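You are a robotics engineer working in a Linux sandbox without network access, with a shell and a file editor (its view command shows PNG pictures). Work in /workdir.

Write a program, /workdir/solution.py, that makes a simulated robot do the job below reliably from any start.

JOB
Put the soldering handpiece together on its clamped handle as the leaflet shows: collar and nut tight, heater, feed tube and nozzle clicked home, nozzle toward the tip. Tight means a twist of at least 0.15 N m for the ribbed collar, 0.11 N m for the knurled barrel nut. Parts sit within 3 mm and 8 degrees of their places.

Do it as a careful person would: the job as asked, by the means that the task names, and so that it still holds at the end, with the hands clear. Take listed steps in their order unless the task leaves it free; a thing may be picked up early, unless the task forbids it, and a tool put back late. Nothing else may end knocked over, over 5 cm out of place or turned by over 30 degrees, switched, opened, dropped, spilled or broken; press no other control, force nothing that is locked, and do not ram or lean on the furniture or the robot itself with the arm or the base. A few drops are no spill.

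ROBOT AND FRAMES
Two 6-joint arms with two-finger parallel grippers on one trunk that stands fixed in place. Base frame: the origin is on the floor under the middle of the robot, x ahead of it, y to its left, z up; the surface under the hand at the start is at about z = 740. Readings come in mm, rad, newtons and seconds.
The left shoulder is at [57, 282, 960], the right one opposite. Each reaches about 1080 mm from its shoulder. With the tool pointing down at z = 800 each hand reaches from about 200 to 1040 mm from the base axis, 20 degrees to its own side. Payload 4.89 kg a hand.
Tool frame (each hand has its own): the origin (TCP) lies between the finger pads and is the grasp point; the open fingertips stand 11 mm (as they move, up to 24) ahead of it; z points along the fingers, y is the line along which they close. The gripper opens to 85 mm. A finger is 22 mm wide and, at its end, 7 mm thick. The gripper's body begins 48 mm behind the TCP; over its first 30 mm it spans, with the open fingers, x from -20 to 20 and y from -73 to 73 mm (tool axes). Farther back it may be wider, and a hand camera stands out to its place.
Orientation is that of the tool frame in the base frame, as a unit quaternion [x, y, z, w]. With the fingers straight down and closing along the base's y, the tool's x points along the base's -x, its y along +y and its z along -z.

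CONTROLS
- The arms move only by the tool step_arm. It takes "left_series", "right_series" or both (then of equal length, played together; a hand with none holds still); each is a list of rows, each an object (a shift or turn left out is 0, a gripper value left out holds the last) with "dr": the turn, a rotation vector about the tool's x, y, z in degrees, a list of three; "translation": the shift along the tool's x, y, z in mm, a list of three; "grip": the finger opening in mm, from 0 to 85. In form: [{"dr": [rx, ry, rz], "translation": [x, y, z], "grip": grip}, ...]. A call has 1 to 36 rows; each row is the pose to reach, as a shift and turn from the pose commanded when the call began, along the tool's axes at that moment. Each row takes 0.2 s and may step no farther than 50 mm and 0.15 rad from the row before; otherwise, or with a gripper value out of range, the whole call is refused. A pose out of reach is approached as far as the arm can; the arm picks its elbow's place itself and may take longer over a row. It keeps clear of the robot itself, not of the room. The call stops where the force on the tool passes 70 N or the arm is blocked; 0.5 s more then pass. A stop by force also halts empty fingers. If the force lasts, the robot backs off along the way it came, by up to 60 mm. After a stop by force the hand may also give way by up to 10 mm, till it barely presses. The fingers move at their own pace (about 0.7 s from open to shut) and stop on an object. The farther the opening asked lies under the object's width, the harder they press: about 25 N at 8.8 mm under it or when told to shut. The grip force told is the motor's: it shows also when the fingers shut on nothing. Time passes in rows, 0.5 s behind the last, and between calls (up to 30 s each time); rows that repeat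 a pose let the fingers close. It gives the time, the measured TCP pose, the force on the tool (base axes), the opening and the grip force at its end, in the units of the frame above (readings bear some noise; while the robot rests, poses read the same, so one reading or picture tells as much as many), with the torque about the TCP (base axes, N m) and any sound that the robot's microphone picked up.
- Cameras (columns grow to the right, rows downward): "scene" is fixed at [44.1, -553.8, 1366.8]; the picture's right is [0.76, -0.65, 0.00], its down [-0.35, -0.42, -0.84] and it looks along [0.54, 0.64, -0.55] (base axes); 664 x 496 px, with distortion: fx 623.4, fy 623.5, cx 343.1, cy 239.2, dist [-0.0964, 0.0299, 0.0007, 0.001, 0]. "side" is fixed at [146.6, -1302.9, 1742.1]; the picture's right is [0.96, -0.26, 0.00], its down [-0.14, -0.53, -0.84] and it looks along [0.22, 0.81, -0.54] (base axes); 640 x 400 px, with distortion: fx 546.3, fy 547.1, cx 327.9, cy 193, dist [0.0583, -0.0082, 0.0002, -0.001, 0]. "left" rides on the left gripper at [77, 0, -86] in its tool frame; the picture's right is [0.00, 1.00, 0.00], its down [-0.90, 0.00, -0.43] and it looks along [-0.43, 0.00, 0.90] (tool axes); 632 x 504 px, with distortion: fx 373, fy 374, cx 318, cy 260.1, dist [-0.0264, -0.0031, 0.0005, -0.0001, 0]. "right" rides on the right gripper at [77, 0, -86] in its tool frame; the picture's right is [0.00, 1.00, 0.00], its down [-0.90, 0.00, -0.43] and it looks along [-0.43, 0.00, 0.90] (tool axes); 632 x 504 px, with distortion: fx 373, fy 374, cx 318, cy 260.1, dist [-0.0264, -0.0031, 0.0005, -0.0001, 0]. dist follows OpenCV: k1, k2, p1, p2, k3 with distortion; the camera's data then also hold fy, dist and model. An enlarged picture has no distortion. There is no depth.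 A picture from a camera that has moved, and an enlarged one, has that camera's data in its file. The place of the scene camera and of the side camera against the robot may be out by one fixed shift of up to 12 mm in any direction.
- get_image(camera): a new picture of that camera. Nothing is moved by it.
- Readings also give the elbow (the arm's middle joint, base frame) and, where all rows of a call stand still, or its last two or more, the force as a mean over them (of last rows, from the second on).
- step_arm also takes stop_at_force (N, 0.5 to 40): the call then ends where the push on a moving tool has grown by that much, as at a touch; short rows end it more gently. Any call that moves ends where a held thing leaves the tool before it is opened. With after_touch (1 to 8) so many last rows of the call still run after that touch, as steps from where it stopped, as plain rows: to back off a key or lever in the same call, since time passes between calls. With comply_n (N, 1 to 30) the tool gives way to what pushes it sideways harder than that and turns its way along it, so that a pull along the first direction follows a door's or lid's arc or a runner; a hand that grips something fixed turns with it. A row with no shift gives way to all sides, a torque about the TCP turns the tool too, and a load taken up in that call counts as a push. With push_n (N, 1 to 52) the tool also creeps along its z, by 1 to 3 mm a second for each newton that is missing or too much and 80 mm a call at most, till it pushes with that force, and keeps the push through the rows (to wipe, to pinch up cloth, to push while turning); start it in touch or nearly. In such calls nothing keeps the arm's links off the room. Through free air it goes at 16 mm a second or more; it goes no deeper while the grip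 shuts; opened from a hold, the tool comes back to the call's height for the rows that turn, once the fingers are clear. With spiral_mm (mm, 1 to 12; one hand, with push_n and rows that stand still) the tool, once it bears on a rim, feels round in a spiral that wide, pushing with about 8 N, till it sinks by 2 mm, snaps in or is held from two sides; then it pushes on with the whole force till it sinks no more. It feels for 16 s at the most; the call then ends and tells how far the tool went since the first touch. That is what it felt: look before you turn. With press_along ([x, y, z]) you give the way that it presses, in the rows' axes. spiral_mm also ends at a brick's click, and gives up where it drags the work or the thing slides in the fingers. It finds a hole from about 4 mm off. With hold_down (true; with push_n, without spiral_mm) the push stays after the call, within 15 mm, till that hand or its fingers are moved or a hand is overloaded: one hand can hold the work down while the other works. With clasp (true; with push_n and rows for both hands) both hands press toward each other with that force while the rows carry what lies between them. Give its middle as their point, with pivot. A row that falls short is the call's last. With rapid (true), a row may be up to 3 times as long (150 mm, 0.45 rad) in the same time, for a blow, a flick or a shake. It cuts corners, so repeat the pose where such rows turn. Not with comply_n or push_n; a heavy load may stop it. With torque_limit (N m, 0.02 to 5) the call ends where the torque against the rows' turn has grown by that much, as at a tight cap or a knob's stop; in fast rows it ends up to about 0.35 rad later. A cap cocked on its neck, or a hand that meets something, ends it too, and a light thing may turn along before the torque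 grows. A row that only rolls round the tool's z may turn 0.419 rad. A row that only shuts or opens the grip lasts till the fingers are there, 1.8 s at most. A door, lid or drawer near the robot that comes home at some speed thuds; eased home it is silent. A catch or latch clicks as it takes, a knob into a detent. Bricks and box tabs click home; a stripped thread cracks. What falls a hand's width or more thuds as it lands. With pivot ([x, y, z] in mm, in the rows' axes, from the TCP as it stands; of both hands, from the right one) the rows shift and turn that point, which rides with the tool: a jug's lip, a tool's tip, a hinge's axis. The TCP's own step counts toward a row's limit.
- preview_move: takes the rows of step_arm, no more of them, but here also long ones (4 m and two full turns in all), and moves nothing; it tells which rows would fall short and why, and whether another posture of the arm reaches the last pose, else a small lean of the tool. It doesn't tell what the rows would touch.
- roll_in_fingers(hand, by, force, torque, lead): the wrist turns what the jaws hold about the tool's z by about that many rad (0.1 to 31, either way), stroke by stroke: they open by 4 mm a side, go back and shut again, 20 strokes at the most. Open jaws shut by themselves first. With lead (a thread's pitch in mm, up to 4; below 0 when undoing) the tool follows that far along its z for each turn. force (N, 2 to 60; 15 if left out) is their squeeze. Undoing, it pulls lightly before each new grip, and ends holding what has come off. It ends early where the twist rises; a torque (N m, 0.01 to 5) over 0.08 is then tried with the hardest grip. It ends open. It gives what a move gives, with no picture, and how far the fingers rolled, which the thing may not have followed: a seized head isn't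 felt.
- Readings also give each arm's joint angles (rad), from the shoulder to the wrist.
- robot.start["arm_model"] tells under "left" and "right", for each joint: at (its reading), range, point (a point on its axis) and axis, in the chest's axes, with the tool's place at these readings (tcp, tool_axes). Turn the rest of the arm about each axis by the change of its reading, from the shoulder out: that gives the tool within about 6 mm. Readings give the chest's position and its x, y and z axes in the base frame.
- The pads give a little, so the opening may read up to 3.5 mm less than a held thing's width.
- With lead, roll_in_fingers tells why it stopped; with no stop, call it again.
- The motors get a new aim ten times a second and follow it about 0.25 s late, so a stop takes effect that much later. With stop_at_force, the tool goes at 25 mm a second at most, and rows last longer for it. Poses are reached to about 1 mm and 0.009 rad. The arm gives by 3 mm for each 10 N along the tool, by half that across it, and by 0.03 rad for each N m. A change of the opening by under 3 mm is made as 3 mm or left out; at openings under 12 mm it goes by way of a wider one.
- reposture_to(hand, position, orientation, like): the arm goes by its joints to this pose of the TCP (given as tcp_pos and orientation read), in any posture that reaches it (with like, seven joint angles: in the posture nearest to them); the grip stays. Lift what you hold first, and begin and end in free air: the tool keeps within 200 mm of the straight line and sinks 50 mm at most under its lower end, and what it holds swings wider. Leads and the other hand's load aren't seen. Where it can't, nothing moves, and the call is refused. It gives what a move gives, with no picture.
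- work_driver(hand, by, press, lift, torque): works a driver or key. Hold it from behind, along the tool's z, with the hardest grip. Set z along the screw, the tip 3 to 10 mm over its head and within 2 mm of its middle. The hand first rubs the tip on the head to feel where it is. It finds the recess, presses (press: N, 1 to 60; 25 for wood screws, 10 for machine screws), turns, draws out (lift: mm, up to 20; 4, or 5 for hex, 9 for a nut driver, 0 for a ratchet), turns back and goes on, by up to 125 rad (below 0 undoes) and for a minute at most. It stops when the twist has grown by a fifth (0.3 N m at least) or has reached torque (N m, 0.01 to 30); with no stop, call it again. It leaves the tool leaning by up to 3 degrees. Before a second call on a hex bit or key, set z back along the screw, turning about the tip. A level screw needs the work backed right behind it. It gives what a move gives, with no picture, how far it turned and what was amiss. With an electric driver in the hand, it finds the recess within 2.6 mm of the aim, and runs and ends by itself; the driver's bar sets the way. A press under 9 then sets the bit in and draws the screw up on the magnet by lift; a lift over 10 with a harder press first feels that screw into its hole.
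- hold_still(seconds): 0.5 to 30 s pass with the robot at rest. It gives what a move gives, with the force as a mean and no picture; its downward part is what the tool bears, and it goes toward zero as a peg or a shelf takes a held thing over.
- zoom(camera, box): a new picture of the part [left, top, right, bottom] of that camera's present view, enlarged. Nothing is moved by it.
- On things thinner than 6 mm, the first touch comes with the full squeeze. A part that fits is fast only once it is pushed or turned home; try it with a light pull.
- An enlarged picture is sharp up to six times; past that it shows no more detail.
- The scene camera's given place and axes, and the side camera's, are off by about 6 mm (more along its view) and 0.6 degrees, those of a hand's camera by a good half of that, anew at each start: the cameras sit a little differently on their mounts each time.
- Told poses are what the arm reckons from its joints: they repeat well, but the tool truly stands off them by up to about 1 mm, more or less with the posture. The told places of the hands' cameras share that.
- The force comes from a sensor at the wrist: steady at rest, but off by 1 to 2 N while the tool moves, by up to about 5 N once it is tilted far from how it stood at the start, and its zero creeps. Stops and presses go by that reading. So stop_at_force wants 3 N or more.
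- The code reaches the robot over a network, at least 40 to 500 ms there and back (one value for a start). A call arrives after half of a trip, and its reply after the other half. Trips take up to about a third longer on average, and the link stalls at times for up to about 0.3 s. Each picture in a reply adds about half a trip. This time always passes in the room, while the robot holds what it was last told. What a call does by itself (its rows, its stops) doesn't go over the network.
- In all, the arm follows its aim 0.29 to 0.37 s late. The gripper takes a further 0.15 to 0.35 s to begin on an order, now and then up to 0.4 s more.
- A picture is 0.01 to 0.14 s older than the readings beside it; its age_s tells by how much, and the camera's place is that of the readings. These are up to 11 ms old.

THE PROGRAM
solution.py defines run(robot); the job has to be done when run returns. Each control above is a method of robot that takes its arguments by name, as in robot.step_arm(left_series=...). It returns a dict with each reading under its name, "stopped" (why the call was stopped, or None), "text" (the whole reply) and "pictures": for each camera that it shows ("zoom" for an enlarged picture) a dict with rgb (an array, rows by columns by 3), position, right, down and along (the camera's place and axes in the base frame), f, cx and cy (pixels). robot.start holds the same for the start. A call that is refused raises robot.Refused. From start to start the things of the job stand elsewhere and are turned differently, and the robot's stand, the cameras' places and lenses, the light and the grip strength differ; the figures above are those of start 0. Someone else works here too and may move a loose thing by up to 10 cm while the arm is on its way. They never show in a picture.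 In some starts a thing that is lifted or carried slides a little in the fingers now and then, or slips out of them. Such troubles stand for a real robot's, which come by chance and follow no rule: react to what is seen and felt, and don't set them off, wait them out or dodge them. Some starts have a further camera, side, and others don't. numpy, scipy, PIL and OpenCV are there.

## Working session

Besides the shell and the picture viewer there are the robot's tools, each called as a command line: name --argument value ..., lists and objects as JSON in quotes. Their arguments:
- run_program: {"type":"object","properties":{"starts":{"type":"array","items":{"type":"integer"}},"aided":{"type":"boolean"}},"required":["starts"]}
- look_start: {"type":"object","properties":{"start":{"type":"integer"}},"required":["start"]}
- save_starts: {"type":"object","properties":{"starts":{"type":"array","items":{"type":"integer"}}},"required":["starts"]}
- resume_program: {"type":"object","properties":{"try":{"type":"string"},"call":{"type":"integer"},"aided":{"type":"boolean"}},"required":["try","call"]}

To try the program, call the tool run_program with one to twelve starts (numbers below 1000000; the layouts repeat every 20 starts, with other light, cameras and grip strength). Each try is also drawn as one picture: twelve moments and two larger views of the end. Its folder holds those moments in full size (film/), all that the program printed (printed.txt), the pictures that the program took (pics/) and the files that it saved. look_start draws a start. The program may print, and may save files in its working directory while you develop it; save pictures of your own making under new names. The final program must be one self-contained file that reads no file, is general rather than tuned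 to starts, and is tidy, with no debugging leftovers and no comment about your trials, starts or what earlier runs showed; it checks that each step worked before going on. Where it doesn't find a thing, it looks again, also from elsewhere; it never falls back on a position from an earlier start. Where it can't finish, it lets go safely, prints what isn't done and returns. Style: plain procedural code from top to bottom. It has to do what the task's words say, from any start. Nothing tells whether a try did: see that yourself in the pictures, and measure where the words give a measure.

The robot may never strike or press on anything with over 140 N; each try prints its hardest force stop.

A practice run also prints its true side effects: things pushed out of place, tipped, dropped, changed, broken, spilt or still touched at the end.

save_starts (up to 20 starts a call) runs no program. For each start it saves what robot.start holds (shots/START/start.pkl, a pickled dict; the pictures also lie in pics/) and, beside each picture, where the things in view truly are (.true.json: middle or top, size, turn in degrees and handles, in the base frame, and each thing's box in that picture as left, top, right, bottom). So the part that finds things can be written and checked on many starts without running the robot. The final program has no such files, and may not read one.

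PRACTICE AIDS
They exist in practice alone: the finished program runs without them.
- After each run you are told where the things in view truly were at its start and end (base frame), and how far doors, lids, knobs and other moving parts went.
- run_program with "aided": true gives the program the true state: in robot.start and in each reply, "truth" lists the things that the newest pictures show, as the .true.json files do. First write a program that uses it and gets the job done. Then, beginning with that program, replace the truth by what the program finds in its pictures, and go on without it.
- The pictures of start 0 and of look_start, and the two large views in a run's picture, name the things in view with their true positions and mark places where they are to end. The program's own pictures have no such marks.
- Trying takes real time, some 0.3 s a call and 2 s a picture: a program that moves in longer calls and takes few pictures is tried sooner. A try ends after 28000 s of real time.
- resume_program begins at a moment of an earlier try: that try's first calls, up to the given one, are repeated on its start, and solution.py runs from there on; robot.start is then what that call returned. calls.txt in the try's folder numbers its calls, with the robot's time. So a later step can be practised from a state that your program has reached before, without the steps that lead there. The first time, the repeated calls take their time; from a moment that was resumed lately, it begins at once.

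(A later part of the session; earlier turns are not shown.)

View /workdir/tmp/m.png

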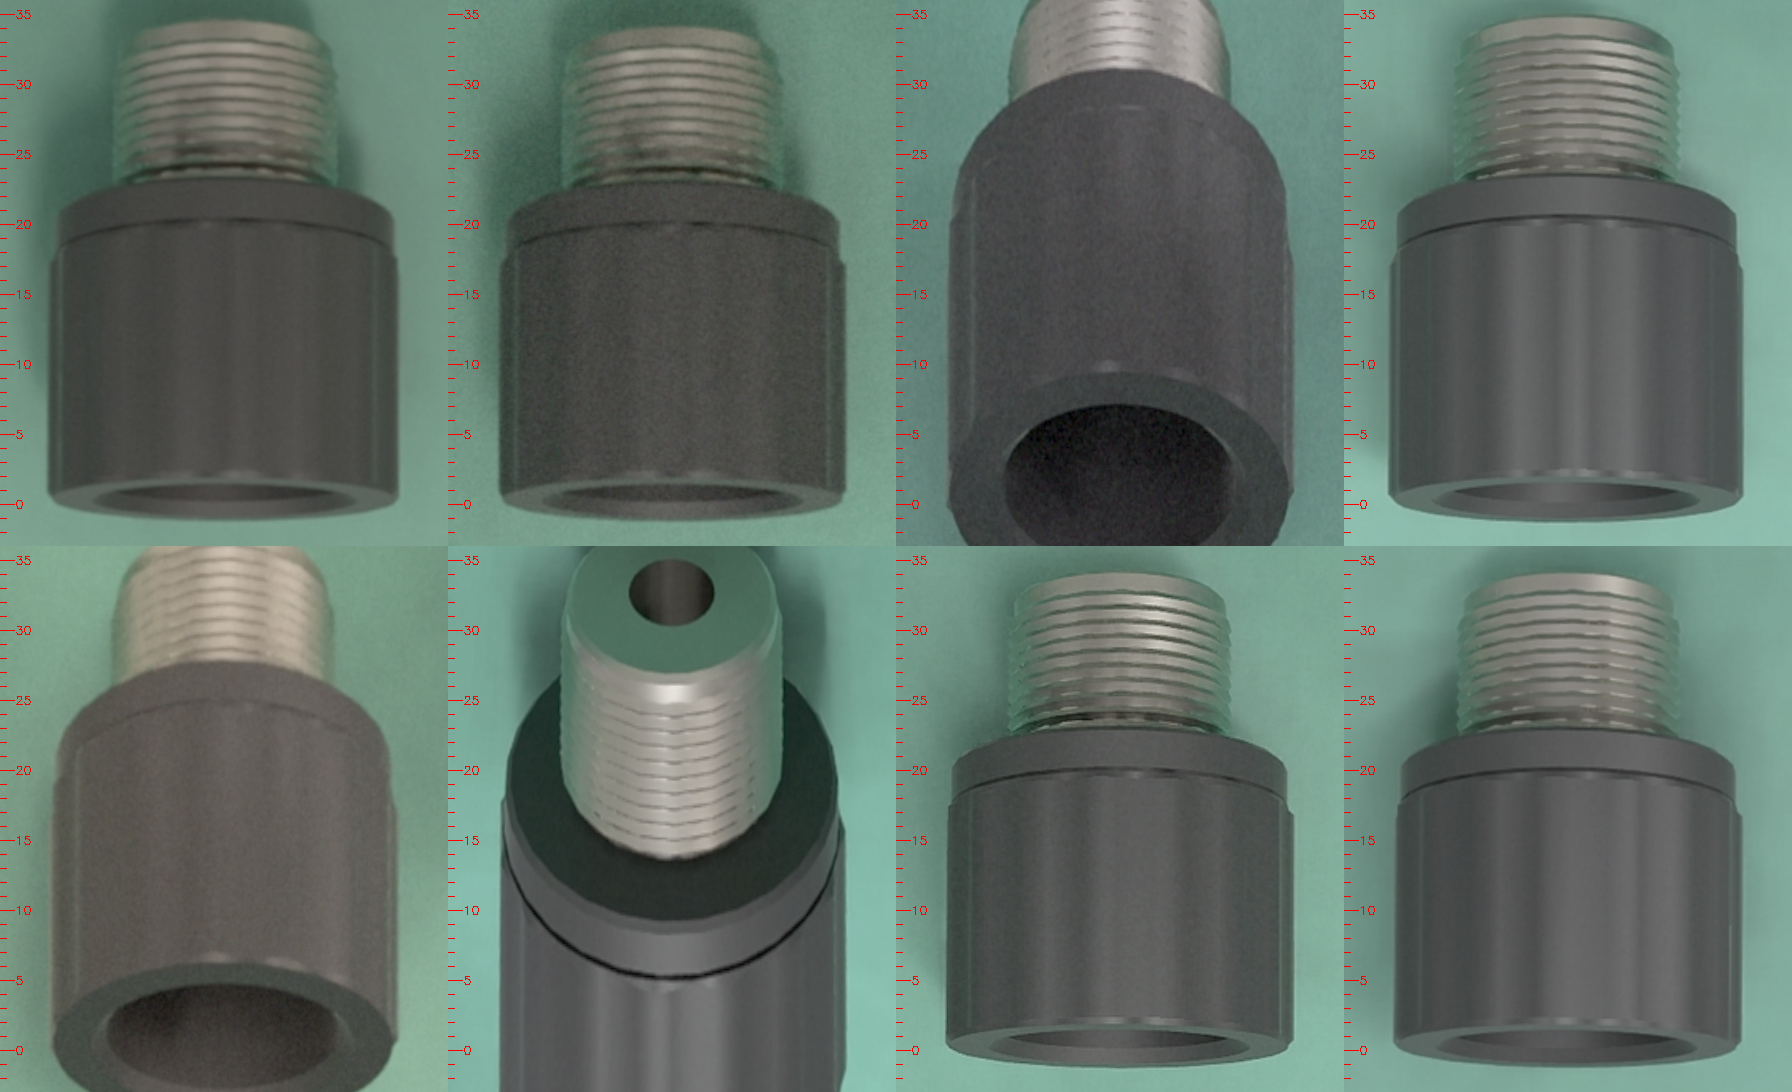

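```bash
cd /workdir && wc -l src/*.py && cat src/00_head.py src/10_geometry.py src/20_parts.py
```

```text
   10 src/00_head.py
   33 src/05_debug.py
  157 src/10_geometry.py
  116 src/20_parts.py
  220 src/30_vision.py
  209 src/40_motion.py
  246 src/50_planning.py
  150 src/60_finding.py
  239 src/65_survey.py
  280 src/70_handling.py
  169 src/90_main.py
 1829 total
"""Assembles the soldering handpiece on its clamped handle."""
import functools
import itertools
import math

import cv2
import numpy as np
from scipy import fft
from scipy.optimize import least_squares
from scipy.spatial.transform import Rotation


# ---------------------------------------------------------------- frames

def frame(p=(0, 0, 0), R=None):
    T = np.eye(4)
    T[:3, 3] = p
    if R is not None:
        T[:3, :3] = R
    return T


def shift(x=0.0, y=0.0, z=0.0):
    return frame((x, y, z))


def turn(axis, degrees):
    return frame(R=Rotation.from_euler(axis, degrees, degrees=True).as_matrix())


def nudge(x):
    """A small motion: a shift in mm and a rotation vector in degrees."""
    return frame(x[:3], Rotation.from_rotvec(np.radians(x[3:6])).as_matrix())


def inv(T):
    return frame(-T[:3, :3].T @ T[:3, 3], T[:3, :3].T)


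def apply(T, points):
    return np.asarray(points, float) @ T[:3, :3].T + T[:3, 3]


def rotvec(T):
    return np.degrees(Rotation.from_matrix(T[:3, :3]).as_rotvec())


def heading(v):
    return math.degrees(math.atan2(v[1], v[0]))


def wrap(degrees):
    return (degrees + 180.0) % 360.0 - 180.0


def lean(T):
    """Angle between a frame's z axis and the vertical."""
    return math.degrees(math.acos(np.clip(T[2, 2], -1, 1)))


# ---------------------------------------------------------------- solids

def block(xs, ys, zs, at=None, drawn=True):
    return {'span': np.sort(np.array([xs, ys, zs], float)).T, 'drawn': drawn,
            'at': np.eye(4) if at is None else at}


def lathe(profile, at=None, drawn=True):
    """A turned solid from its closed (radius, height) profile."""
    profile = np.array(profile, float)
    radius, top, low = *profile.max(0), profile[:, 1].min()
    grid = np.zeros((int((top - low + 2) * 10), int((radius + 1) * 10)), np.uint8)
    cv2.fillPoly(grid, [np.round((profile - (0, low - 1)) * 10).astype(np.int32)], 1)
    grid = cv2.erode(grid, np.ones((3, 3), np.uint8), borderType=cv2.BORDER_REPLICATE)
    return dict(block((-radius, radius), (-radius, radius), (low, top), at, drawn), profile=profile, grid=grid > 0)


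def surface(body, gap):
    """Points all over a body's faces."""
    pieces = []
    for solid in body:
        if 'profile' in solid:
            ring = np.vstack([np.linspace(a, b, int(np.linalg.norm(b - a) / gap) + 2)
                              for a, b in zip(solid['profile'], np.roll(solid['profile'], -1, axis=0))])
            a = np.linspace(0, 2 * np.pi, int(2 * np.pi * ring[:, 0].max() / gap) + 4, endpoint=False)
            points = np.stack(np.broadcast_arrays(ring[:, :1] * np.cos(a), ring[:, :1] * np.sin(a), ring[:, 1:]), -1)
        else:
            ticks = [np.linspace(lo, hi, int((hi - lo) / gap) + 2) for lo, hi in solid['span'].T]
            points = np.vstack([np.stack(np.meshgrid(*ticks[:k], solid['span'][:, k], *ticks[k + 1:]), -1).reshape(-1, 3)
                                for k in range(3)])
        pieces.append(apply(solid['at'], points.reshape(-1, 3)))
    return np.vstack(pieces)


def hides(solid, points, eye):
    """Which of the points the solid covers as seen from eye."""
    M = inv(solid['at'])
    p = apply(M, points)
    way = apply(M, eye) - p
    way = way / np.linalg.norm(way, axis=1, keepdims=True) + 1e-9
    a, b = (solid['span'][0] + 0.1 - p) / way, (solid['span'][1] - 0.1 - p) / way
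    near, far = np.maximum(np.minimum(a, b).max(1), 0.3), np.maximum(a, b).min(1)
    hit = near < far
    if 'grid' in solid and hit.any():
        t = near[hit, None] + (far - near)[hit, None] * np.linspace(0, 1, 48) ** 1.5
        q = p[hit, None] + t[..., None] * way[hit, None]
        r = np.minimum(np.round(np.hypot(q[..., 0], q[..., 1]) * 10), solid['grid'].shape[1] - 1).astype(int)
        z = np.round((q[..., 2] - solid['span'][0, 2] + 1) * 10).astype(int)
        hit[hit] = solid['grid'][z, r].any(1)
    return hit


def segment(a, b, gap):
    a, b = np.array(a, float), np.array(b, float)
    length = np.linalg.norm(b - a)
    n = max(1, int(length / gap))
    t = (np.arange(n)[:, None] + 0.5) / n
    return np.hstack([a + t * (b - a), np.tile((b - a) / length, (n, 1))])


def solid_edges(solid, eye, gap):
    """Points with tangents along a solid's creases and its contour as seen from eye."""
    pieces = []
    if 'profile' not in solid:
        lo, hi = solid['span']
        for k in range(3):
            for u, v in itertools.product((lo, hi), repeat=2):
                a = np.zeros(3)
                a[k], a[k - 1], a[k - 2] = lo[k], u[k - 1], v[k - 2]
                b = a.copy()
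                b[k] = hi[k]
                pieces.append(segment(a, b, gap))
    else:
        e = apply(inv(solid['at']), eye)
        far, bearing = max(math.hypot(e[0], e[1]), 1e-6), math.atan2(e[1], e[0])
        profile = solid['profile']
        for (r0, z0), (r1, z1) in zip(profile, np.roll(profile, -1, axis=0)):
            if r0 > 0.4:
                a = np.linspace(0, 2 * np.pi, max(12, int(2 * np.pi * r0 / gap)), endpoint=False)
                pieces.append(np.stack([r0 * np.cos(a), r0 * np.sin(a), z0 + 0 * a,
                                        -np.sin(a), np.cos(a), 0 * a], 1))
            if z1 - z0 > 0.9 and r0 + r1 > 0:
                c = (r0 + (r1 - r0) / (z1 - z0) * (e[2] - z0)) / far
                for a in ((bearing - math.acos(c), bearing + math.acos(c)) if abs(c) < 1 else ()):
                    pieces.append(segment((r0 * math.cos(a), r0 * math.sin(a), z0),
                                          (r1 * math.cos(a), r1 * math.sin(a), z1), gap))
    e = np.vstack(pieces)
    return np.hstack([apply(solid['at'], e[:, :3]), e[:, 3:] @ solid['at'][:3, :3].T])


def outline(body, T, hiders=(), gap=0.8):
    """The visible edges of a body; T and the hiders' frames lead into the camera's frame."""
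    e = np.vstack([solid_edges(s, inv(T)[:3, 3], gap) for s in body if s['drawn']])
    for other, U in [(body, T)] + list(hiders):
        for solid in other:
            e = e[~hides(solid, apply(inv(U) @ T, e[:, :3]), inv(U)[:3, 3])]
    return e


def contour(body, T, hiders=(), gap=0.8):
    """The visible edges along a body's silhouette, with every fourth of the others."""
    edges, eye = outline(body, T, hiders, gap), inv(T)[:3, 3]
    way = (edges[:, :3] - eye) / np.linalg.norm(edges[:, :3] - eye, axis=1, keepdims=True)
    aside = np.cross(way, edges[:, 3:])
    aside *= 0.4 / (np.linalg.norm(aside, axis=1, keepdims=True) + 1e-9)
    covered = [np.any([hides(solid, edges[:, :3] + 100 * way + s * aside, eye) for solid in body], axis=0) for s in (-1, 1)]
    return edges[~np.all(covered, axis=0) | (np.arange(len(edges)) % 4 == 0)]


# ---------------------------------------------------------------- the kit
# Parts have their origin at the middle of their lower end, z up as they sit on the handle.
# The handle's origin is on the table, with the lugs toward -y.

SHOULDER, NECK_TOP, EYE, PLATE = 112.0, 130.0, 28.0, 8.0
# A part that clicks begins to resist less than this far over its seat.
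SNAP_REACH = 5.7

HANDLE = ([lathe([(0, 91), (10, 91), (17, 106), (17, SHOULDER), (7.6, SHOULDER), (7.6, NECK_TOP), (6, NECK_TOP),
                  (5.2, 129), (5.2, 116), (0, 116)]),
           lathe([(0, PLATE), (12, PLATE), (12, 91), (0, 91)], drawn=False)]
          + [block((5 * s, 8 * s), (-14.8, -11.8), (SHOULDER, 117)) for s in (-1, 1)])
CLAMP = ([block((-39, 39), (-54, 54), (0, PLATE))]
         + [block((11 * s, 25.5 * s), (-25.5, 25.5), (PLATE, 47), drawn=False) for s in (-1, 1)]
         + [block((-31, 28), (-22, 22), (20, 36), drawn=False)]
         + [lathe([(0, PLATE), (3, PLATE), (3, 9.5), (0, 10)], shift(x, y)) for x in (-30, 30) for y in (-45, 45)])

BODIES = {
    'heater': [lathe([(0, 0), (4.5, 0), (5, 0.5), (5, 19.5), (4.5, 20), (2.5, 20), (2.5, 77.5), (2, 78), (0, 78)])],
    'bracket': [lathe([(8.3, 0.6), (8.9, 0), (11.1, 0), (11.5, 0.4), (11.5, 7.4), (11.1, 7.8), (8.3, 7.8)]),
                lathe([(2.7, 0), (6.5, 0), (6.5, 7.4), (6.1, 7.8), (3.5, 7.8), (2.7, 7)], shift(EYE)),
                block((10.4, 23), (-4.6, 4.6), (0, 7.8))],
    'collar': [lathe([(8.3, 1), (9.3, 0), (11.8, 0), (12.3, 0.5), (12.3, 17.8), (11.8, 18), (11.6, 20), (10.9, 20.6),
                      (7.8, 20.6), (7.8, 31.2), (3, 31.2), (3, 22), (5.5, 22), (5.5, 12), (8.3, 12)])],
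    'spacer': [lathe([(2.8, 0.7), (3.5, 0), (4.07, 0), (4.5, 0.5), (4.5, 14.5), (4.07, 15), (2.8, 15)])],
    'tip': [lathe([(2.7, 0), (4.5, 0), (4.5, 31.4), (3.1, 32), (3.1, 41.6), (0.6, 56.5), (0, 56.5), (0, 31), (2.7, 31)])],
    'barrel': [lathe([(4.8, 0), (7.6, 0), (7.6, 1.25), (6.35, 1.25), (6.35, 49), (5.76, 49.5), (3.5, 49.5),
                      (3.5, 46.5), (4.8, 46.5)])],
    'nut': [lathe([(8.3, 0), (11.4, 0), (11.4, 14.4), (11.06, 14.8), (6.7, 14.8), (6.7, 9.6), (8.3, 9.6)])],
    'tube': [lathe([(0, 0), (2.4, 0), (2.4, 8), (5.1, 8), (5.1, 21.3), (4.6, 21.8), (2.4, 21.8), (2.4, 41.7), (5.1, 41.7),
                    (5.1, 55.1), (4.6, 55.6), (1.8, 55.6), (1.8, 62.6), (1, 63.6), (0, 63.6)])],
    'nozzle': [lathe([(2, 0), (5.1, 0), (5.1, 13.1), (4.6, 13.6), (1.58, 13.6), (1.58, 28), (0, 28), (0, 8), (2, 8)]),
               lathe([(0, 2), (1.58, 2), (1.58, 27), (0, 27)], shift(z=29.5) @ turn('y', 50.8))],
}


def rod(low, high, width, at=None, flat=False):
    """A hold: a stretch along z that the pads close on, from any side or, where it is flat, along y."""
    return {'stretch': (low, high), 'width': width, 'at': np.eye(4) if at is None else at, 'flat': flat}


def endwise(length):
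    return rod(-2, 2.25, length, shift(z=length / 2) @ turn('y', 90) @ turn('z', 90), flat=True)


# seat: the part's place on the handle; holds: where the fingers may take it, the first for fitting it;
# mouths: what it passes on its way down, where, and how closely in line; thread: how far over its seat it
# comes to rest before it is screwed down; rests and leans: how it may stand or lie when loose, as (tilt, spin).
OVER_HEATER = ('heater', (0, 0, 78), 0.4)
STANDS, LIES, ON_ITS_HEAD = (0, 0), (90, 0), (180, 0)
PARTS = {
    'heater': dict(seat=shift(z=116), holds=[rod(22, 46, 5), rod(1, 19, 10), rod(50, 76, 5), endwise(78)],
                   mouths=[('handle', (0, 0, NECK_TOP), 0.4)], clicks=True, rests=[STANDS, (91.5, 0)]),
    'bracket': dict(seat=shift(z=SHOULDER) @ turn('z', -90), keyed=True,
                    holds=[rod(0, 7.6, 23), rod(0, 7.6, 13, shift(EYE)), rod(0, 7.6, 46, shift(11.5) @ turn('z', 90), flat=True)],
                    mouths=[('heater', (0, 0, 78), 1.5), ('handle', (0, 0, NECK_TOP), 0.4)],
                    rests=[STANDS, ON_ITS_HEAD, (90, 80), (90, -80)]),
    'collar': dict(seat=shift(z=120), holds=[rod(0.5, 17.5, 24.8), rod(22, 31, 15.6)], mouths=[OVER_HEATER],
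                   twist=0.15, thread=4.7, brass=False, rests=[(110, 0), STANDS, LIES, ON_ITS_HEAD]),
    'spacer': dict(seat=shift(z=151.5), holds=[rod(6, 14.5, 9), rod(0.5, 9, 9), endwise(15)], mouths=[OVER_HEATER],
                   brass=True, rests=[STANDS, LIES, ON_ITS_HEAD]),
    'tip': dict(seat=shift(z=166.6), holds=[rod(16, 31, 9), rod(1, 16, 9), endwise(56.5)], mouths=[OVER_HEATER],
                rests=[STANDS, LIES]),
    'barrel': dict(seat=shift(z=151.5), holds=[rod(22, 44, 12.7), rod(3, 22, 12.7), rod(38, 49, 12.7), endwise(49.5)],
                   mouths=[('tip', (0, 0, 56.5), 0.4)], rests=[STANDS, (91.5, 0), ON_ITS_HEAD]),
    'nut': dict(seat=shift(z=144), holds=[rod(3, 14.4, 23), rod(0.4, 9, 23), endwise(14.8)], twist=0.11, thread=4.0,
                mouths=[('tip', (0, 0, 56.5), 1.5), ('barrel', (0, 0, 49.5), 0.4)], brass=True,
                rests=[STANDS, LIES, ON_ITS_HEAD]),
    'tube': dict(seat=shift(0, -EYE, SHOULDER), holds=[rod(42, 55, 10.2), rod(8.3, 21, 10.2), endwise(63.6)],
                 mouths=[('bracket', (EYE, 0, 7.8), 0.4)], clicks=True, rests=[STANDS, LIES]),
    'nozzle': dict(seat=shift(0, -EYE, 168) @ turn('z', 90), holds=[rod(6, 13, 10.2), rod(0.5, 8, 10.2)],
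                   mouths=[('tube', (0, 0, 63.6), 0.4)], clicks=True, keyed=True,
                   rests=[STANDS, (90, 80), (90, -80)], leans=[(120, 120), (120, -120), (130, 180)]),
}
BODIES['handle'] = HANDLE


# ---------------------------------------------------------------- the gripper

DOWN = turn('y', 180)
PALM = -48.0
# The gripper goes the last stretch to a grasp, and the first from it, along its fingers.
STANDOFF = 25.0


def fingertip(opening):
    """How far the fingertips stand ahead of the TCP."""
    return math.sqrt(57.1 ** 2 - (opening / 2 - 4.9) ** 2) - 33.2


@functools.cache
def gripper(opening):
    y, tip = opening / 2, fingertip(opening)
    body = []
    for s in (-1, 1):
        body += [block((-11, 11), (s * y, s * (y + 7.5)), (tip - 37.5, tip)),
                 block((-8, 8), (s * (y + 7), s * (y + 15)), (tip - 40, tip - 3)),
                 block((-20, 20), (s * (y + 1), s * (y + 32)), (-62, tip - 38))]
    return body + [block((-21, 21), (-max(66, y + 32), max(66, y + 32)), (-95, PALM)),
                   block((-40, 40), (-42, 42), (-150, -78)),
                   block((40, 100), (-20, 20), (-130, -72)),
                   block((-60, -40), (-28, 28), (-118, -82))]


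def shroud(opening):
    """The fingers and the palm, a little enlarged so that they also hide the edges right beside their own."""
    return [dict(solid, span=solid['span'] + [[-0.8], [0.8]]) for solid in gripper(round(opening))[:7]]


@functools.cache
def gripper_skin(opening):
    body = gripper(opening)
    points = np.vstack([surface(body[0:2] + body[3:5], 2.5), surface(body[2:3] + body[5:], 5)])
    return np.vstack([points, points[::3] - (0, 0, STANDOFF)])
```

```bash
cd /workdir && cat src/05_debug.py src/30_vision.py src/40_motion.py
```

```text
import pickle, time, zlib  #D
np.set_printoptions(precision=2, suppress=True, linewidth=170)  #D
DBG = {'n': 0, 'calls': 0}  #D
def trace(control, arguments, reply):  #D
    DBG['calls'] += 1  #D
    if control in ('zoom', 'get_image'): return  #D
    extra = [l for l in reply['text'].split('\n') if not l.startswith(('left_', 'right_', 'chest', 'time_s')) and 'joints allow' not in l]  #D
    a = {k: (len(v) if k.endswith('series') else v) for k, v in arguments.items()}  #D
    h = arguments.get('hand') or ('left' if 'left_series' in arguments else 'right')  #D
    if extra or len(a) > 1: print('   #%d t=%.0f' % (DBG['calls'], reply.get('time_s', 0)), control, a, reply.get(h + '_tcp_pos'), 'F', reply.get(h + '_contact_force'), 'w', reply.get(h + '_gripper_width'), '|', ' '.join(extra)[:500])  #D
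def keep(view):  #D
    view['n'] = DBG['calls']  #D
    pickle.dump({k: v for k, v in view.items() if k in ('eye', 'tool', 'told', 'f', 'centre', 'hand')}, open('v%03d.pkl' % view['n'], 'wb'))  #D
def show(tag, view, items=()):  #D
    im = (255 * (view['rgb'][..., ::-1] / 255.) ** .7).astype(np.uint8).copy()  #D
    for k, (body, T, hid) in enumerate(items):  #D
        uv, _ = edge_pixels(view, outline(body, T, hid, 1.0), T)  #D
        for u in uv[in_picture(view, uv)]: cv2.circle(im, tuple(np.round(u * 16).astype(int)), 13, [(0, 0, 255), (255, 0, 255), (0, 255, 255), (255, 255, 0)][k % 4], -1, cv2.LINE_AA, 4)  #D
    cv2.imwrite('d%03d_%s.jpg' % (view['n'], tag), im)  #D
def show_sights(tag, sights, x):  #D
    for n in {s[0]['n'] for s in sights}:  #D
        mine = [s for s in sights if s[0]['n'] == n]  #D
        show(tag, mine[0][0], [(b, p(x), h) for _, b, p, h in mine])  #D
def snap(tag):  #D
    open('s%03d_%s.pkl.z' % (DBG['calls'], tag), 'wb').write(zlib.compress(pickle.dumps({k: v for k, v in job.items() if k not in ('robot', 'read', 'views')} | {'read': {k: v for k, v in job['read'].items() if k != 'pictures'}})))  #D
    print('== snap', tag, 'call', DBG['calls'], 't', job['read']['time_s'], 'cpu %.0f' % time.process_time())  #D
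import builtins  #D
def start_log():  #D
    log = open('log.txt', 'w')  #D
    def both(*a, **k):  #D
        builtins.print(*a, file=log, flush=True)  #D
        if str(a[0]).startswith(('Setback', 'Giving', 'Not done', 'The hand')): builtins.print('#%d' % DBG['calls'], *a)  #D
    globals()['print'] = both  #D


# ---------------------------------------------------------------- pictures and edge fitting

def tones(rgb):
    """A picture smoothed, with its dark parts raised."""
    return cv2.GaussianBlur(cv2.LUT(rgb, np.sqrt(np.arange(6, 262, dtype=np.float32)) * 16), (0, 0), 0.9)


def prepare(raw):
    """A reply's picture as a pinhole view with its told camera frame."""
    rgb = np.ascontiguousarray(raw['rgb'], dtype=np.uint8)
    f, centre = float(raw['f']), np.array([raw['cx'], raw['cy']], float)
    if raw.get('dist') is not None:
        K = np.array([[f, 0, centre[0]], [0, raw.get('fy', f), centre[1]], [0, 0, 1]])
        square = K.copy()
        square[1, 1] = f
        rgb = cv2.undistort(rgb, K, np.array(raw['dist'], float), None, square)
    axes = Rotation.from_matrix(np.array([raw['right'], raw['down'], raw['along']], float).T).as_matrix()
    return {'rgb': rgb, 'tone': tones(rgb), 'f': f, 'centre': centre, 'told': frame(raw['position'], axes)}


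def excerpt(view, point, radius):
    """The part of a view that lies round a point."""
    q = apply(inv(view['eye']), point)
    left, top, right, bottom = np.maximum(0, [pixels(view, q) + s * radius * view['f'] / q[2] for s in (-1, 1)]).astype(int).ravel()
    rgb = view['rgb'][top:bottom, left:right]
    return dict({key: view[key] for key in ('f', 'eye', 'tool', 'fingers')},
                rgb=rgb, tone=tones(rgb), centre=view['centre'] - (left, top))


def pixels(view, points):
    """Pixel places of points given in the camera's frame."""
    return view['centre'] + view['f'] * points[..., :2] / np.maximum(points[..., 2:], 1.0)


def edge_pixels(view, edges, T):
    a = pixels(view, apply(T, edges[:, :3]))
    t = pixels(view, apply(T, edges[:, :3] + 0.05 * edges[:, 3:])) - a
    t /= np.linalg.norm(t, axis=1, keepdims=True) + 1e-9
    return a, np.stack([-t[:, 1], t[:, 0]], 1)


def in_picture(view, uv, border=3):
    rows, cols = view['rgb'].shape[:2]
    return np.all((uv > border) & (uv < (cols - 1 - border, rows - 1 - border)), axis=-1)


def sample(image, uv):
    uv = np.asarray(uv, np.float32)
    if not uv.size:
        return np.zeros(uv.shape[:-1] + image.shape[2:], image.dtype)
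    return cv2.remap(image, uv[..., 0], uv[..., 1], cv2.INTER_LINEAR, borderMode=cv2.BORDER_REPLICATE)


def edge_field(view, shrink=1):
    """Two maps that give, per pixel, how clear an edge is and which way it runs."""
    if ('field', shrink) not in view:
        tone = view['tone']
        if shrink > 1:
            rows, cols = (n // shrink * shrink for n in tone.shape[:2])
            tone = cv2.resize(tone[:rows, :cols], (cols // shrink, rows // shrink), interpolation=cv2.INTER_AREA)
        gx, gy = (cv2.Sobel(tone, cv2.CV_32F, *d, scale=0.125) for d in ((1, 0), (0, 1)))
        xx, yy, xy = (gx * gx).sum(2), (gy * gy).sum(2), (gx * gy).sum(2)
        total = xx + yy + max(2.0, 6 * float(np.percentile(xx + yy, 40))) * shrink
        view['field', shrink] = np.dstack([(xx - yy) / total, 2 * xy / total])
    return view['field', shrink]


def doubled(normals):
    return np.stack([normals[:, 0] ** 2 - normals[:, 1] ** 2, 2 * normals[:, 0] * normals[:, 1]], 1)


def agreement(view, body, T, hiders=()):
    """How well the picture bears out a body's edges: about 0 for chance, 1 at best."""
    edges = contour(body, T, hiders)
    uv, normals = edge_pixels(view, edges, T)
    seen = in_picture(view, uv)
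    if seen.sum() < 12:
        return 0.0
    return float((sample(edge_field(view), uv[None, seen])[0] * doubled(normals[seen])).sum() / max(seen.sum(), 40))


def slider(view, edges, T, reach, shrink=2, slack=0.0):
    """A function that gives the edges' agreement with the picture, give or take the slack, for a table of shifts in mm."""
    uv, normals = edge_pixels(view, edges, T)
    seen = in_picture(view, uv, 0)
    if seen.sum() < 12:
        return lambda shifts: np.zeros(shifts.shape[:2])
    centre = apply(T, edges[seen, :3]).mean(0)
    scale = view['f'] / max(centre[2], 30) / shrink
    n = int(reach * scale) + 2
    cells = np.round((uv[seen] + 0.5) / shrink - 0.5).astype(int)
    lo = cells.min(0)
    cols, rows = (fft.next_fast_len(int(span) + 1 + 2 * n) for span in np.ptp(cells, axis=0))
    stencil = np.zeros((rows, cols, 2), np.float32)
    np.add.at(stencil, (cells[:, 1] - lo[1], cells[:, 0] - lo[0]), doubled(normals[seen]) / max(seen.sum(), 40))
    window = cv2.warpAffine(edge_field(view, shrink), np.float32([[1, 0, n - lo[0]], [0, 1, n - lo[1]]]), (cols, rows),
                            flags=cv2.INTER_NEAREST)
    window, stencil = (fft.fft2(pair.view(np.complex64)[..., 0]) for pair in (window, stencil))
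    scores = cv2.dilate(fft.ifft2(window * stencil.conj()).real[:2 * n + 1, :2 * n + 1].copy(), disc(slack * scale))
    return lambda shifts: sample(scores, (pixels(view, centre + shifts) - pixels(view, centre)) / shrink + n)


def slide(view, body, T, reach, hiders=()):
    """Slides a body's outline over the picture, the less the better; gives the best score and frame."""
    ticks = np.arange(-reach, reach + 0.1, 0.125 if reach < 8 else 0.25)
    shifts = np.dstack(np.meshgrid(ticks, ticks, 0))
    scores = slider(view, contour(body, T, hiders), T, reach)(shifts) - 0.08 * (shifts ** 2).sum(2) / reach ** 2
    return float(scores.max()), frame(shifts.reshape(-1, 3)[scores.argmax()]) @ T


@functools.lru_cache(4000)
def distant_edges(name, way):
    """A thing's edges as seen from far along a way in its own frame."""
    eye = np.array(way) * 450 / np.linalg.norm(way) + middle(name)
    if name == 'handle':
        return outline(HANDLE + CLAMP, frame(-eye), gap=1.8)
    return contour(BODIES[name], frame(-eye), gap=1.5)


def rough_edges(name, T):
    """Much the same as a thing's contour with T leading into the camera's frame, and quicker to get."""
    way = inv(T)[:3, 3] - middle(name)
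    return distant_edges(name, tuple(np.round(8 * way / np.linalg.norm(way))))


def sweep(view, name, T, spots, shrink):
    """The agreement of a thing's edges with the picture for each of many nearby shifts of its frame T."""
    into, centre = inv(view['eye']), spots.mean(0)
    at = into @ frame(centre) @ T
    edges = rough_edges(name, at)
    q, steps = np.float32(apply(at, edges[:, :3])).T, np.float32((spots - centre) @ into[:3, :3].T).T
    scale, origin = np.float32(view['f'] / shrink) / (q[2] + steps[2, :, None]), np.float32((view['centre'] + 0.5) / shrink - 0.5)
    field = cv2.remap(edge_field(view, shrink), (q[0] + steps[0, :, None]) * scale + origin[0],
                      (q[1] + steps[1, :, None]) * scale + origin[1], cv2.INTER_LINEAR)
    return field.reshape(len(spots), -1) @ np.float32(doubled(edge_pixels(view, edges, at)[1])).ravel() / len(edges)


def match_edges(view, edges, T, reach):
    """For each model point the nearest clear edge along its normal, with a weight."""
    uv, normals = edge_pixels(view, edges, T)
    seen = in_picture(view, uv, reach + 2)
    edges, uv, normals = edges[seen], uv[seen], normals[seen]
    if not len(edges):
        return edges, uv, normals, np.zeros(0)
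    offsets = np.arange(-reach - 1, reach + 1.01, 0.5)
    line = uv[:, None] + offsets[None, :, None] * normals[:, None]
    along = normals[:, None, ::-1] * (1.5, -1.5)
    tone = sum(sample(view['tone'], line + k * along) for k in (-1, 0, 1)) / 3
    slope = np.linalg.norm(tone[:, 2:] - tone[:, :-2], axis=2)
    mid = slope[:, 1:-1]
    peak = (mid >= slope[:, :-2]) & (mid > slope[:, 2:])
    merit = peak * mid / (mid + 4.0) * np.exp(-0.5 * (offsets[2:-2] / (0.7 * reach)) ** 2)
    k, i = merit.argmax(1), np.arange(len(edges))
    before, top, after = slope[i, k], slope[i, k + 1], slope[i, k + 2]
    found = offsets[2:-2][k] + 0.25 * (before - after) / np.minimum(before - 2 * top + after, -1e-6)
    good = merit[i, k] > 0
    return edges[good], (uv + found[:, None] * normals)[good], normals[good], (top ** 2 / (top ** 2 + 9.0))[good]


def hits(view, body, T, hiders):
    """How many more of a body's edge points lie right on an edge of the picture than would by chance."""
    model = outline(body, T, hiders, 0.4)
    edges, target, normals, weight = match_edges(view, model, T, 2)
    miss = ((pixels(view, apply(T, edges[:, :3])) - target) * normals).sum(1)
    return weight @ np.exp(-miss ** 2 / 2) - 0.4 * len(model)


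def fit(sights, x, spread, prior=None, reaches=(6, 4, 2.5, 2)):
    """Fits the numbers x so that bodies' edges fall on the pictures' edges.

    A sight is (view, body, x -> the body's frame in the camera's, hiders); spread
    tells how far each number is expected to lie from its prior, by default where it begins."""
    x = np.array(x, float)
    first, spread = np.array(x if prior is None else prior), np.array(spread, float)
    for reach in reaches:
        models = [outline(body, place(x), hiders) for _, body, place, hiders in sights]
        for _ in range(2):
            H, g = np.diag(1 / spread ** 2), (x - first) / spread ** 2
            for (view, _, place, _), model in zip(sights, models):
                T = place(x)
                edges, target, normals, weight = match_edges(view, model, T, reach)
                if len(edges) < 4:
                    continue
                uv = pixels(view, apply(T, edges[:, :3]))
                miss = ((uv - target) * normals).sum(1)
                J = np.stack([((pixels(view, apply(place(x + d), edges[:, :3])) - uv) * normals).sum(1) / 1e-3
                              for d in np.eye(len(x)) * 1e-3], 1)
                weight = weight / (1 + (miss / (0.35 * reach)) ** 2) / 4.0
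                H += J.T @ (J * weight[:, None])
                g += J.T @ (miss * weight)
            x -= np.linalg.solve(H, g)
    return x


def likeliest(sights, guesses, reach):
    """Of several guesses at x, the one whose outlines can be slid onto the clearest edges."""
    return max(guesses, key=lambda x: sum(slide(view, body, place(np.array(x, float)), reach, hiders)[0]
                                          for view, body, place, hiders in sights))


def locate(sights, x, spread, reach):
    """Slides each sight's body into place, then fits x to them all; gives x and each sight's agreement."""
    x, spread, marks = np.array(x, float), np.array(spread, float), []
    for view, body, place, hiders in sights:
        T = place(x)
        edges = outline(body, T, hiders)
        edges = edges[in_picture(view, pixels(view, apply(T, edges[:, :3])))]
        score, found = slide(view, body, T, reach, hiders)
        if len(edges) and score > 0.3:
            middle = edges[:, :3].mean(0)
            marks.append((place, middle, apply(found, middle)))

    def misses(y):
        seen = [(apply(place(y), middle), found) for place, middle, found in marks]
        return np.concatenate([(y - x) / spread] + [(p[:2] - q[:2] * p[2] / q[2]) / 0.3 for p, q in seen])

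    y = fit(sights, least_squares(misses, x, loss='soft_l1', f_scale=3).x, spread, prior=x)
    return y, [agreement(view, body, place(y), hiders) for view, body, place, hiders in sights]


# ---------------------------------------------------------------- moving and looking

HANDS = ('left', 'right')
job = {}


class Trouble(Exception):
    """A step that did not work out."""


def other(hand):
    return 'left' if hand == 'right' else 'right'


def act(control, **arguments):
    try:
        reply = getattr(job['robot'], control)(**arguments)
    except job['robot'].Refused as refusal:
        raise Trouble(f'the robot refused a call: {refusal}')
    if 'left_tcp_pos' in reply:
        job['read'] = reply
    trace(control, arguments, reply)  #D
    return reply


def tool(hand):
    return frame(job['read'][hand + '_tcp_pos'], Rotation.from_quat(job['read'][hand + '_orientation']).as_matrix())


def opening(hand):
    return job['read'][hand + '_gripper_width']


def stance(p, yaw, pitch=0.0):
    """A tool frame; its camera looks along yaw, and pitch lifts the fingers that way."""
    return frame(p) @ turn('z', yaw) @ turn('y', -pitch) @ DOWN


def take_stock(robot):
    """Notes each arm's measures and each hand camera's lens and mount."""
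    job.update(robot=robot, read=robot.start, aim={}, arm={}, lens={}, mount={}, trim={}, table=740.0,
               things={}, loose=list(PARTS), clicked=set(), bumps=[], held=None, spin=0.0)
    chest = frame(robot.start['chest position'], np.array(robot.start['chest axes']).T)
    for hand in HANDS:
        model, picture = robot.start['arm_model'][hand], robot.start['pictures'][hand]
        point, across = apply(chest, model['point']), chest[:3, :3] @ model['axis'][1]
        flat = point - np.outer((point - point[0]) @ across, across)
        job['arm'][hand] = {'base': point[0], 'offset': (point[5] - point[0]) @ across,
                            'upper': np.linalg.norm(flat[3] - flat[1]), 'fore': np.linalg.norm(flat[4] - flat[3]),
                            'wrist': abs(np.subtract(model['point'][6], model['point'][5]) @ model['axis'][5]),
                            'hand': np.linalg.norm(np.subtract(model['tcp'], model['point'][5]))}
        job['aim'][hand] = tool(hand)
        job['mount'][hand] = inv(tool(hand)) @ prepare(picture)['told']
        job['trim'][hand] = np.eye(4)
        job['lens'][hand] = {'f': picture['f'], 'centre': np.array([picture['cx'], picture['cy']]),
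                             'size': np.array(picture['rgb'].shape[1::-1])}


def arm_heading(hand, T):
    """The direction of the upright plane in which the arm lies when its tool is at T."""
    arm = job['arm'][hand]
    wrist = (apply(T, (0, 0, -arm['hand'])) - arm['base'])[:2]
    return heading(wrist) - math.degrees(math.asin(np.clip(arm['offset'] / np.linalg.norm(wrist), -1, 1)))


def between(hand, A, B, pace):
    """Poses from A to B, turning the way that keeps the last joint within its range."""
    ends = []
    for T in (A, B):
        yaw, pitch, roll = Rotation.from_matrix((T @ DOWN)[:3, :3]).as_euler('ZYX', degrees=True)
        ahead = arm_heading(hand, T)
        ends.append(np.array([*T[:3, 3], ahead + wrap(yaw - ahead), pitch, roll]))
    way = ends[1] - ends[0]
    n = max(1, math.ceil(np.linalg.norm(way[:3]) / pace), math.ceil(np.linalg.norm(way[3:]) / 6.5))
    return [frame(e[:3], Rotation.from_euler('ZYX', e[3:], degrees=True).as_matrix()) @ DOWN
            for e in np.linspace(ends[0], ends[1], n + 1)[1:]]


def resume_aim(hand):
    """Takes up the arm's own pose as the one commanded, after a call that ended elsewhere."""
    now, aim = tool(hand), job['aim'][hand]
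    job['aim'][hand] = frame(now[:3, 3], aim[:3, :3]) if np.linalg.norm(rotvec(inv(aim) @ now)) < 0.8 else now


def play(hand, poses, grip=None, **options):
    """Sends poses as rows; gives the last reply."""
    for k in range(0, len(poses), 36):
        steps = [inv(job['aim'][hand]) @ T for T in poses[k:k + 36]]
        rows = [{'translation': D[:3, 3].tolist(), 'dr': rotvec(D).tolist()} for D in steps]
        if grip is not None:
            rows[0]['grip'] = float(np.clip(grip, 0, 85))
        reply = act('step_arm', **{hand + '_series': rows}, **options)
        job['aim'][hand] = poses[k:k + 36][-1]
        if reply['stopped']:
            resume_aim(hand)
        mind_held(reply)
        if reply['stopped']:
            break
    return reply


def mind_held(reply):
    """Notes a held part's click, and its loss."""
    if job['held']:
        name, hand, _ = job['held']
        if opening(hand) < job['width'] - 3.6:
            job['held'] = None
            raise Trouble(f'the {name} slipped out of the fingers')
        if 'snap' in reply['text']:
            job['clicked'].add(name)


def move(hand, *targets, grip=None, pace=35.0, within=1.8):
    """Moves through free air by way of the targets and makes sure that the tool arrives within so many mm."""
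    for _ in range(3):
        poses = [job['aim'][hand]]
        for T in targets:
            poses += between(hand, poses[-1], T, pace)
        reply = play(hand, poses[1:], grip)
        if reply['stopped']:
            raise Trouble(f'the {hand} arm was stopped: {reply["stopped"]}')
        miss = inv(targets[-1]) @ tool(hand)
        distance = max(np.linalg.norm(miss[:3, 3]), 1.8 * np.linalg.norm(rotvec(miss)))
        if distance > 1.8:
            resume_aim(hand)
        if distance <= within:
            return
        targets = targets[-1:]
    raise Trouble(f'the {hand} arm does not reach its aim')


def at_height(T, z):
    return shift(z=z - T[2, 3]) @ T


def travel(hand, T, grip=None, below=0.0, within=1.8):
    """Goes to T over the top of everything; below is how far a held part hangs under the fingers."""
    now = job['aim'][hand]
    z = job['table'] + 275 + below
    move(hand, at_height(now, max(z, now[2, 3])), at_height(T, max(z, T[2, 3])), T, grip=grip, within=within)


def feel(hand, way, force, pace=2.0):
    """Shifts the tool by way till it meets that force; tells whether it did."""
    start, way = job['aim'][hand], np.array(way, float)
    if not play(hand, between(hand, start, frame(way) @ start, pace), stop_at_force=force)['stopped']:
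        return False
    job['aim'][hand] = frame(way * ((tool(hand) - start)[:3, 3] @ way) / (way @ way)) @ start
    return True


def set_fingers(hand, width):
    play(hand, [job['aim'][hand]], grip=width)
    return opening(hand)


def parked(hand):
    return stance((400, 330 if hand == 'left' else -330, job['table'] + 350), 0)


def park(hand):
    if np.linalg.norm((job['aim'][hand] - parked(hand))[:3, 3]) > 10:
        travel(hand, parked(hand))


def camera(hand, T=None):
    return (tool(hand) if T is None else T) @ job['mount'][hand] @ job['trim'][hand]


def mounted(view, hand):
    """Adds to a hand camera's view where the camera and the fingers stand."""
    view.update(hand=hand, eye=view['told'] @ job['trim'][hand], tool=view['told'] @ inv(job['mount'][hand]),
                fingers=shroud(opening(hand)))
    keep(view)  #D
    return view


def look(hand, point=None, size=0.0):
    """A hand camera's view, or its part that is size mm high round a point."""
    if point is None:
        return mounted(prepare(act('get_image', camera=hand)['pictures'][hand]), hand)
    lens, q = job['lens'][hand], apply(inv(camera(hand)), point)
    half = lens['size'] / 2 * np.clip(size * lens['f'] / max(q[2], 1) / lens['size'][1], 1 / 7, 1)
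    middle = np.clip(pixels(lens, q), half, lens['size'] - half)
    box = [*(middle - half).tolist(), *(middle + half).tolist()]
    return mounted(prepare(act('zoom', camera=hand, box=box)['pictures']['zoom']), hand)


def panorama(hand, n=3):
    """A hand camera's whole view, sharpened piece by piece with enlarged pictures."""
    whole, size = act('get_image', camera=hand)['pictures'][hand], job['lens'][hand]['size']
    canvas = cv2.resize(prepare(whole)['rgb'], None, fx=n, fy=n)
    f, cx, cy = n * whole['f'], n * whole['cx'] + (n - 1) / 2, n * whole['cy'] + (n - 1) / 2
    for corner in itertools.product(np.linspace(0, 1 - 1.04 / n, n), repeat=2):
        box = [*(size * corner).tolist(), *(size * np.add(corner, 1.04 / n) - 0.01).tolist()]
        piece = act('zoom', camera=hand, box=box)['pictures']['zoom']
        k = f / piece['f']
        laid = cv2.warpAffine(cv2.cvtColor(np.uint8(piece['rgb']), cv2.COLOR_RGB2RGBA),
                              np.array([[k, 0, cx - k * piece['cx']], [0, k, cy - k * piece['cy']]]), canvas.shape[1::-1])
        inside = laid[..., 3] == 255
        new = laid[inside][:, :3]
        gain = np.median((canvas[inside][::7] + 1.0) / (new[::7] + 1.0), axis=0)
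        canvas[inside] = np.minimum(new * gain + 0.5, 255)
    view = mounted(prepare(dict(whole, rgb=canvas, f=f, cx=cx, cy=cy, dist=None)), hand)
    edge_field(view, n)
    del view['tone']
    return view
```

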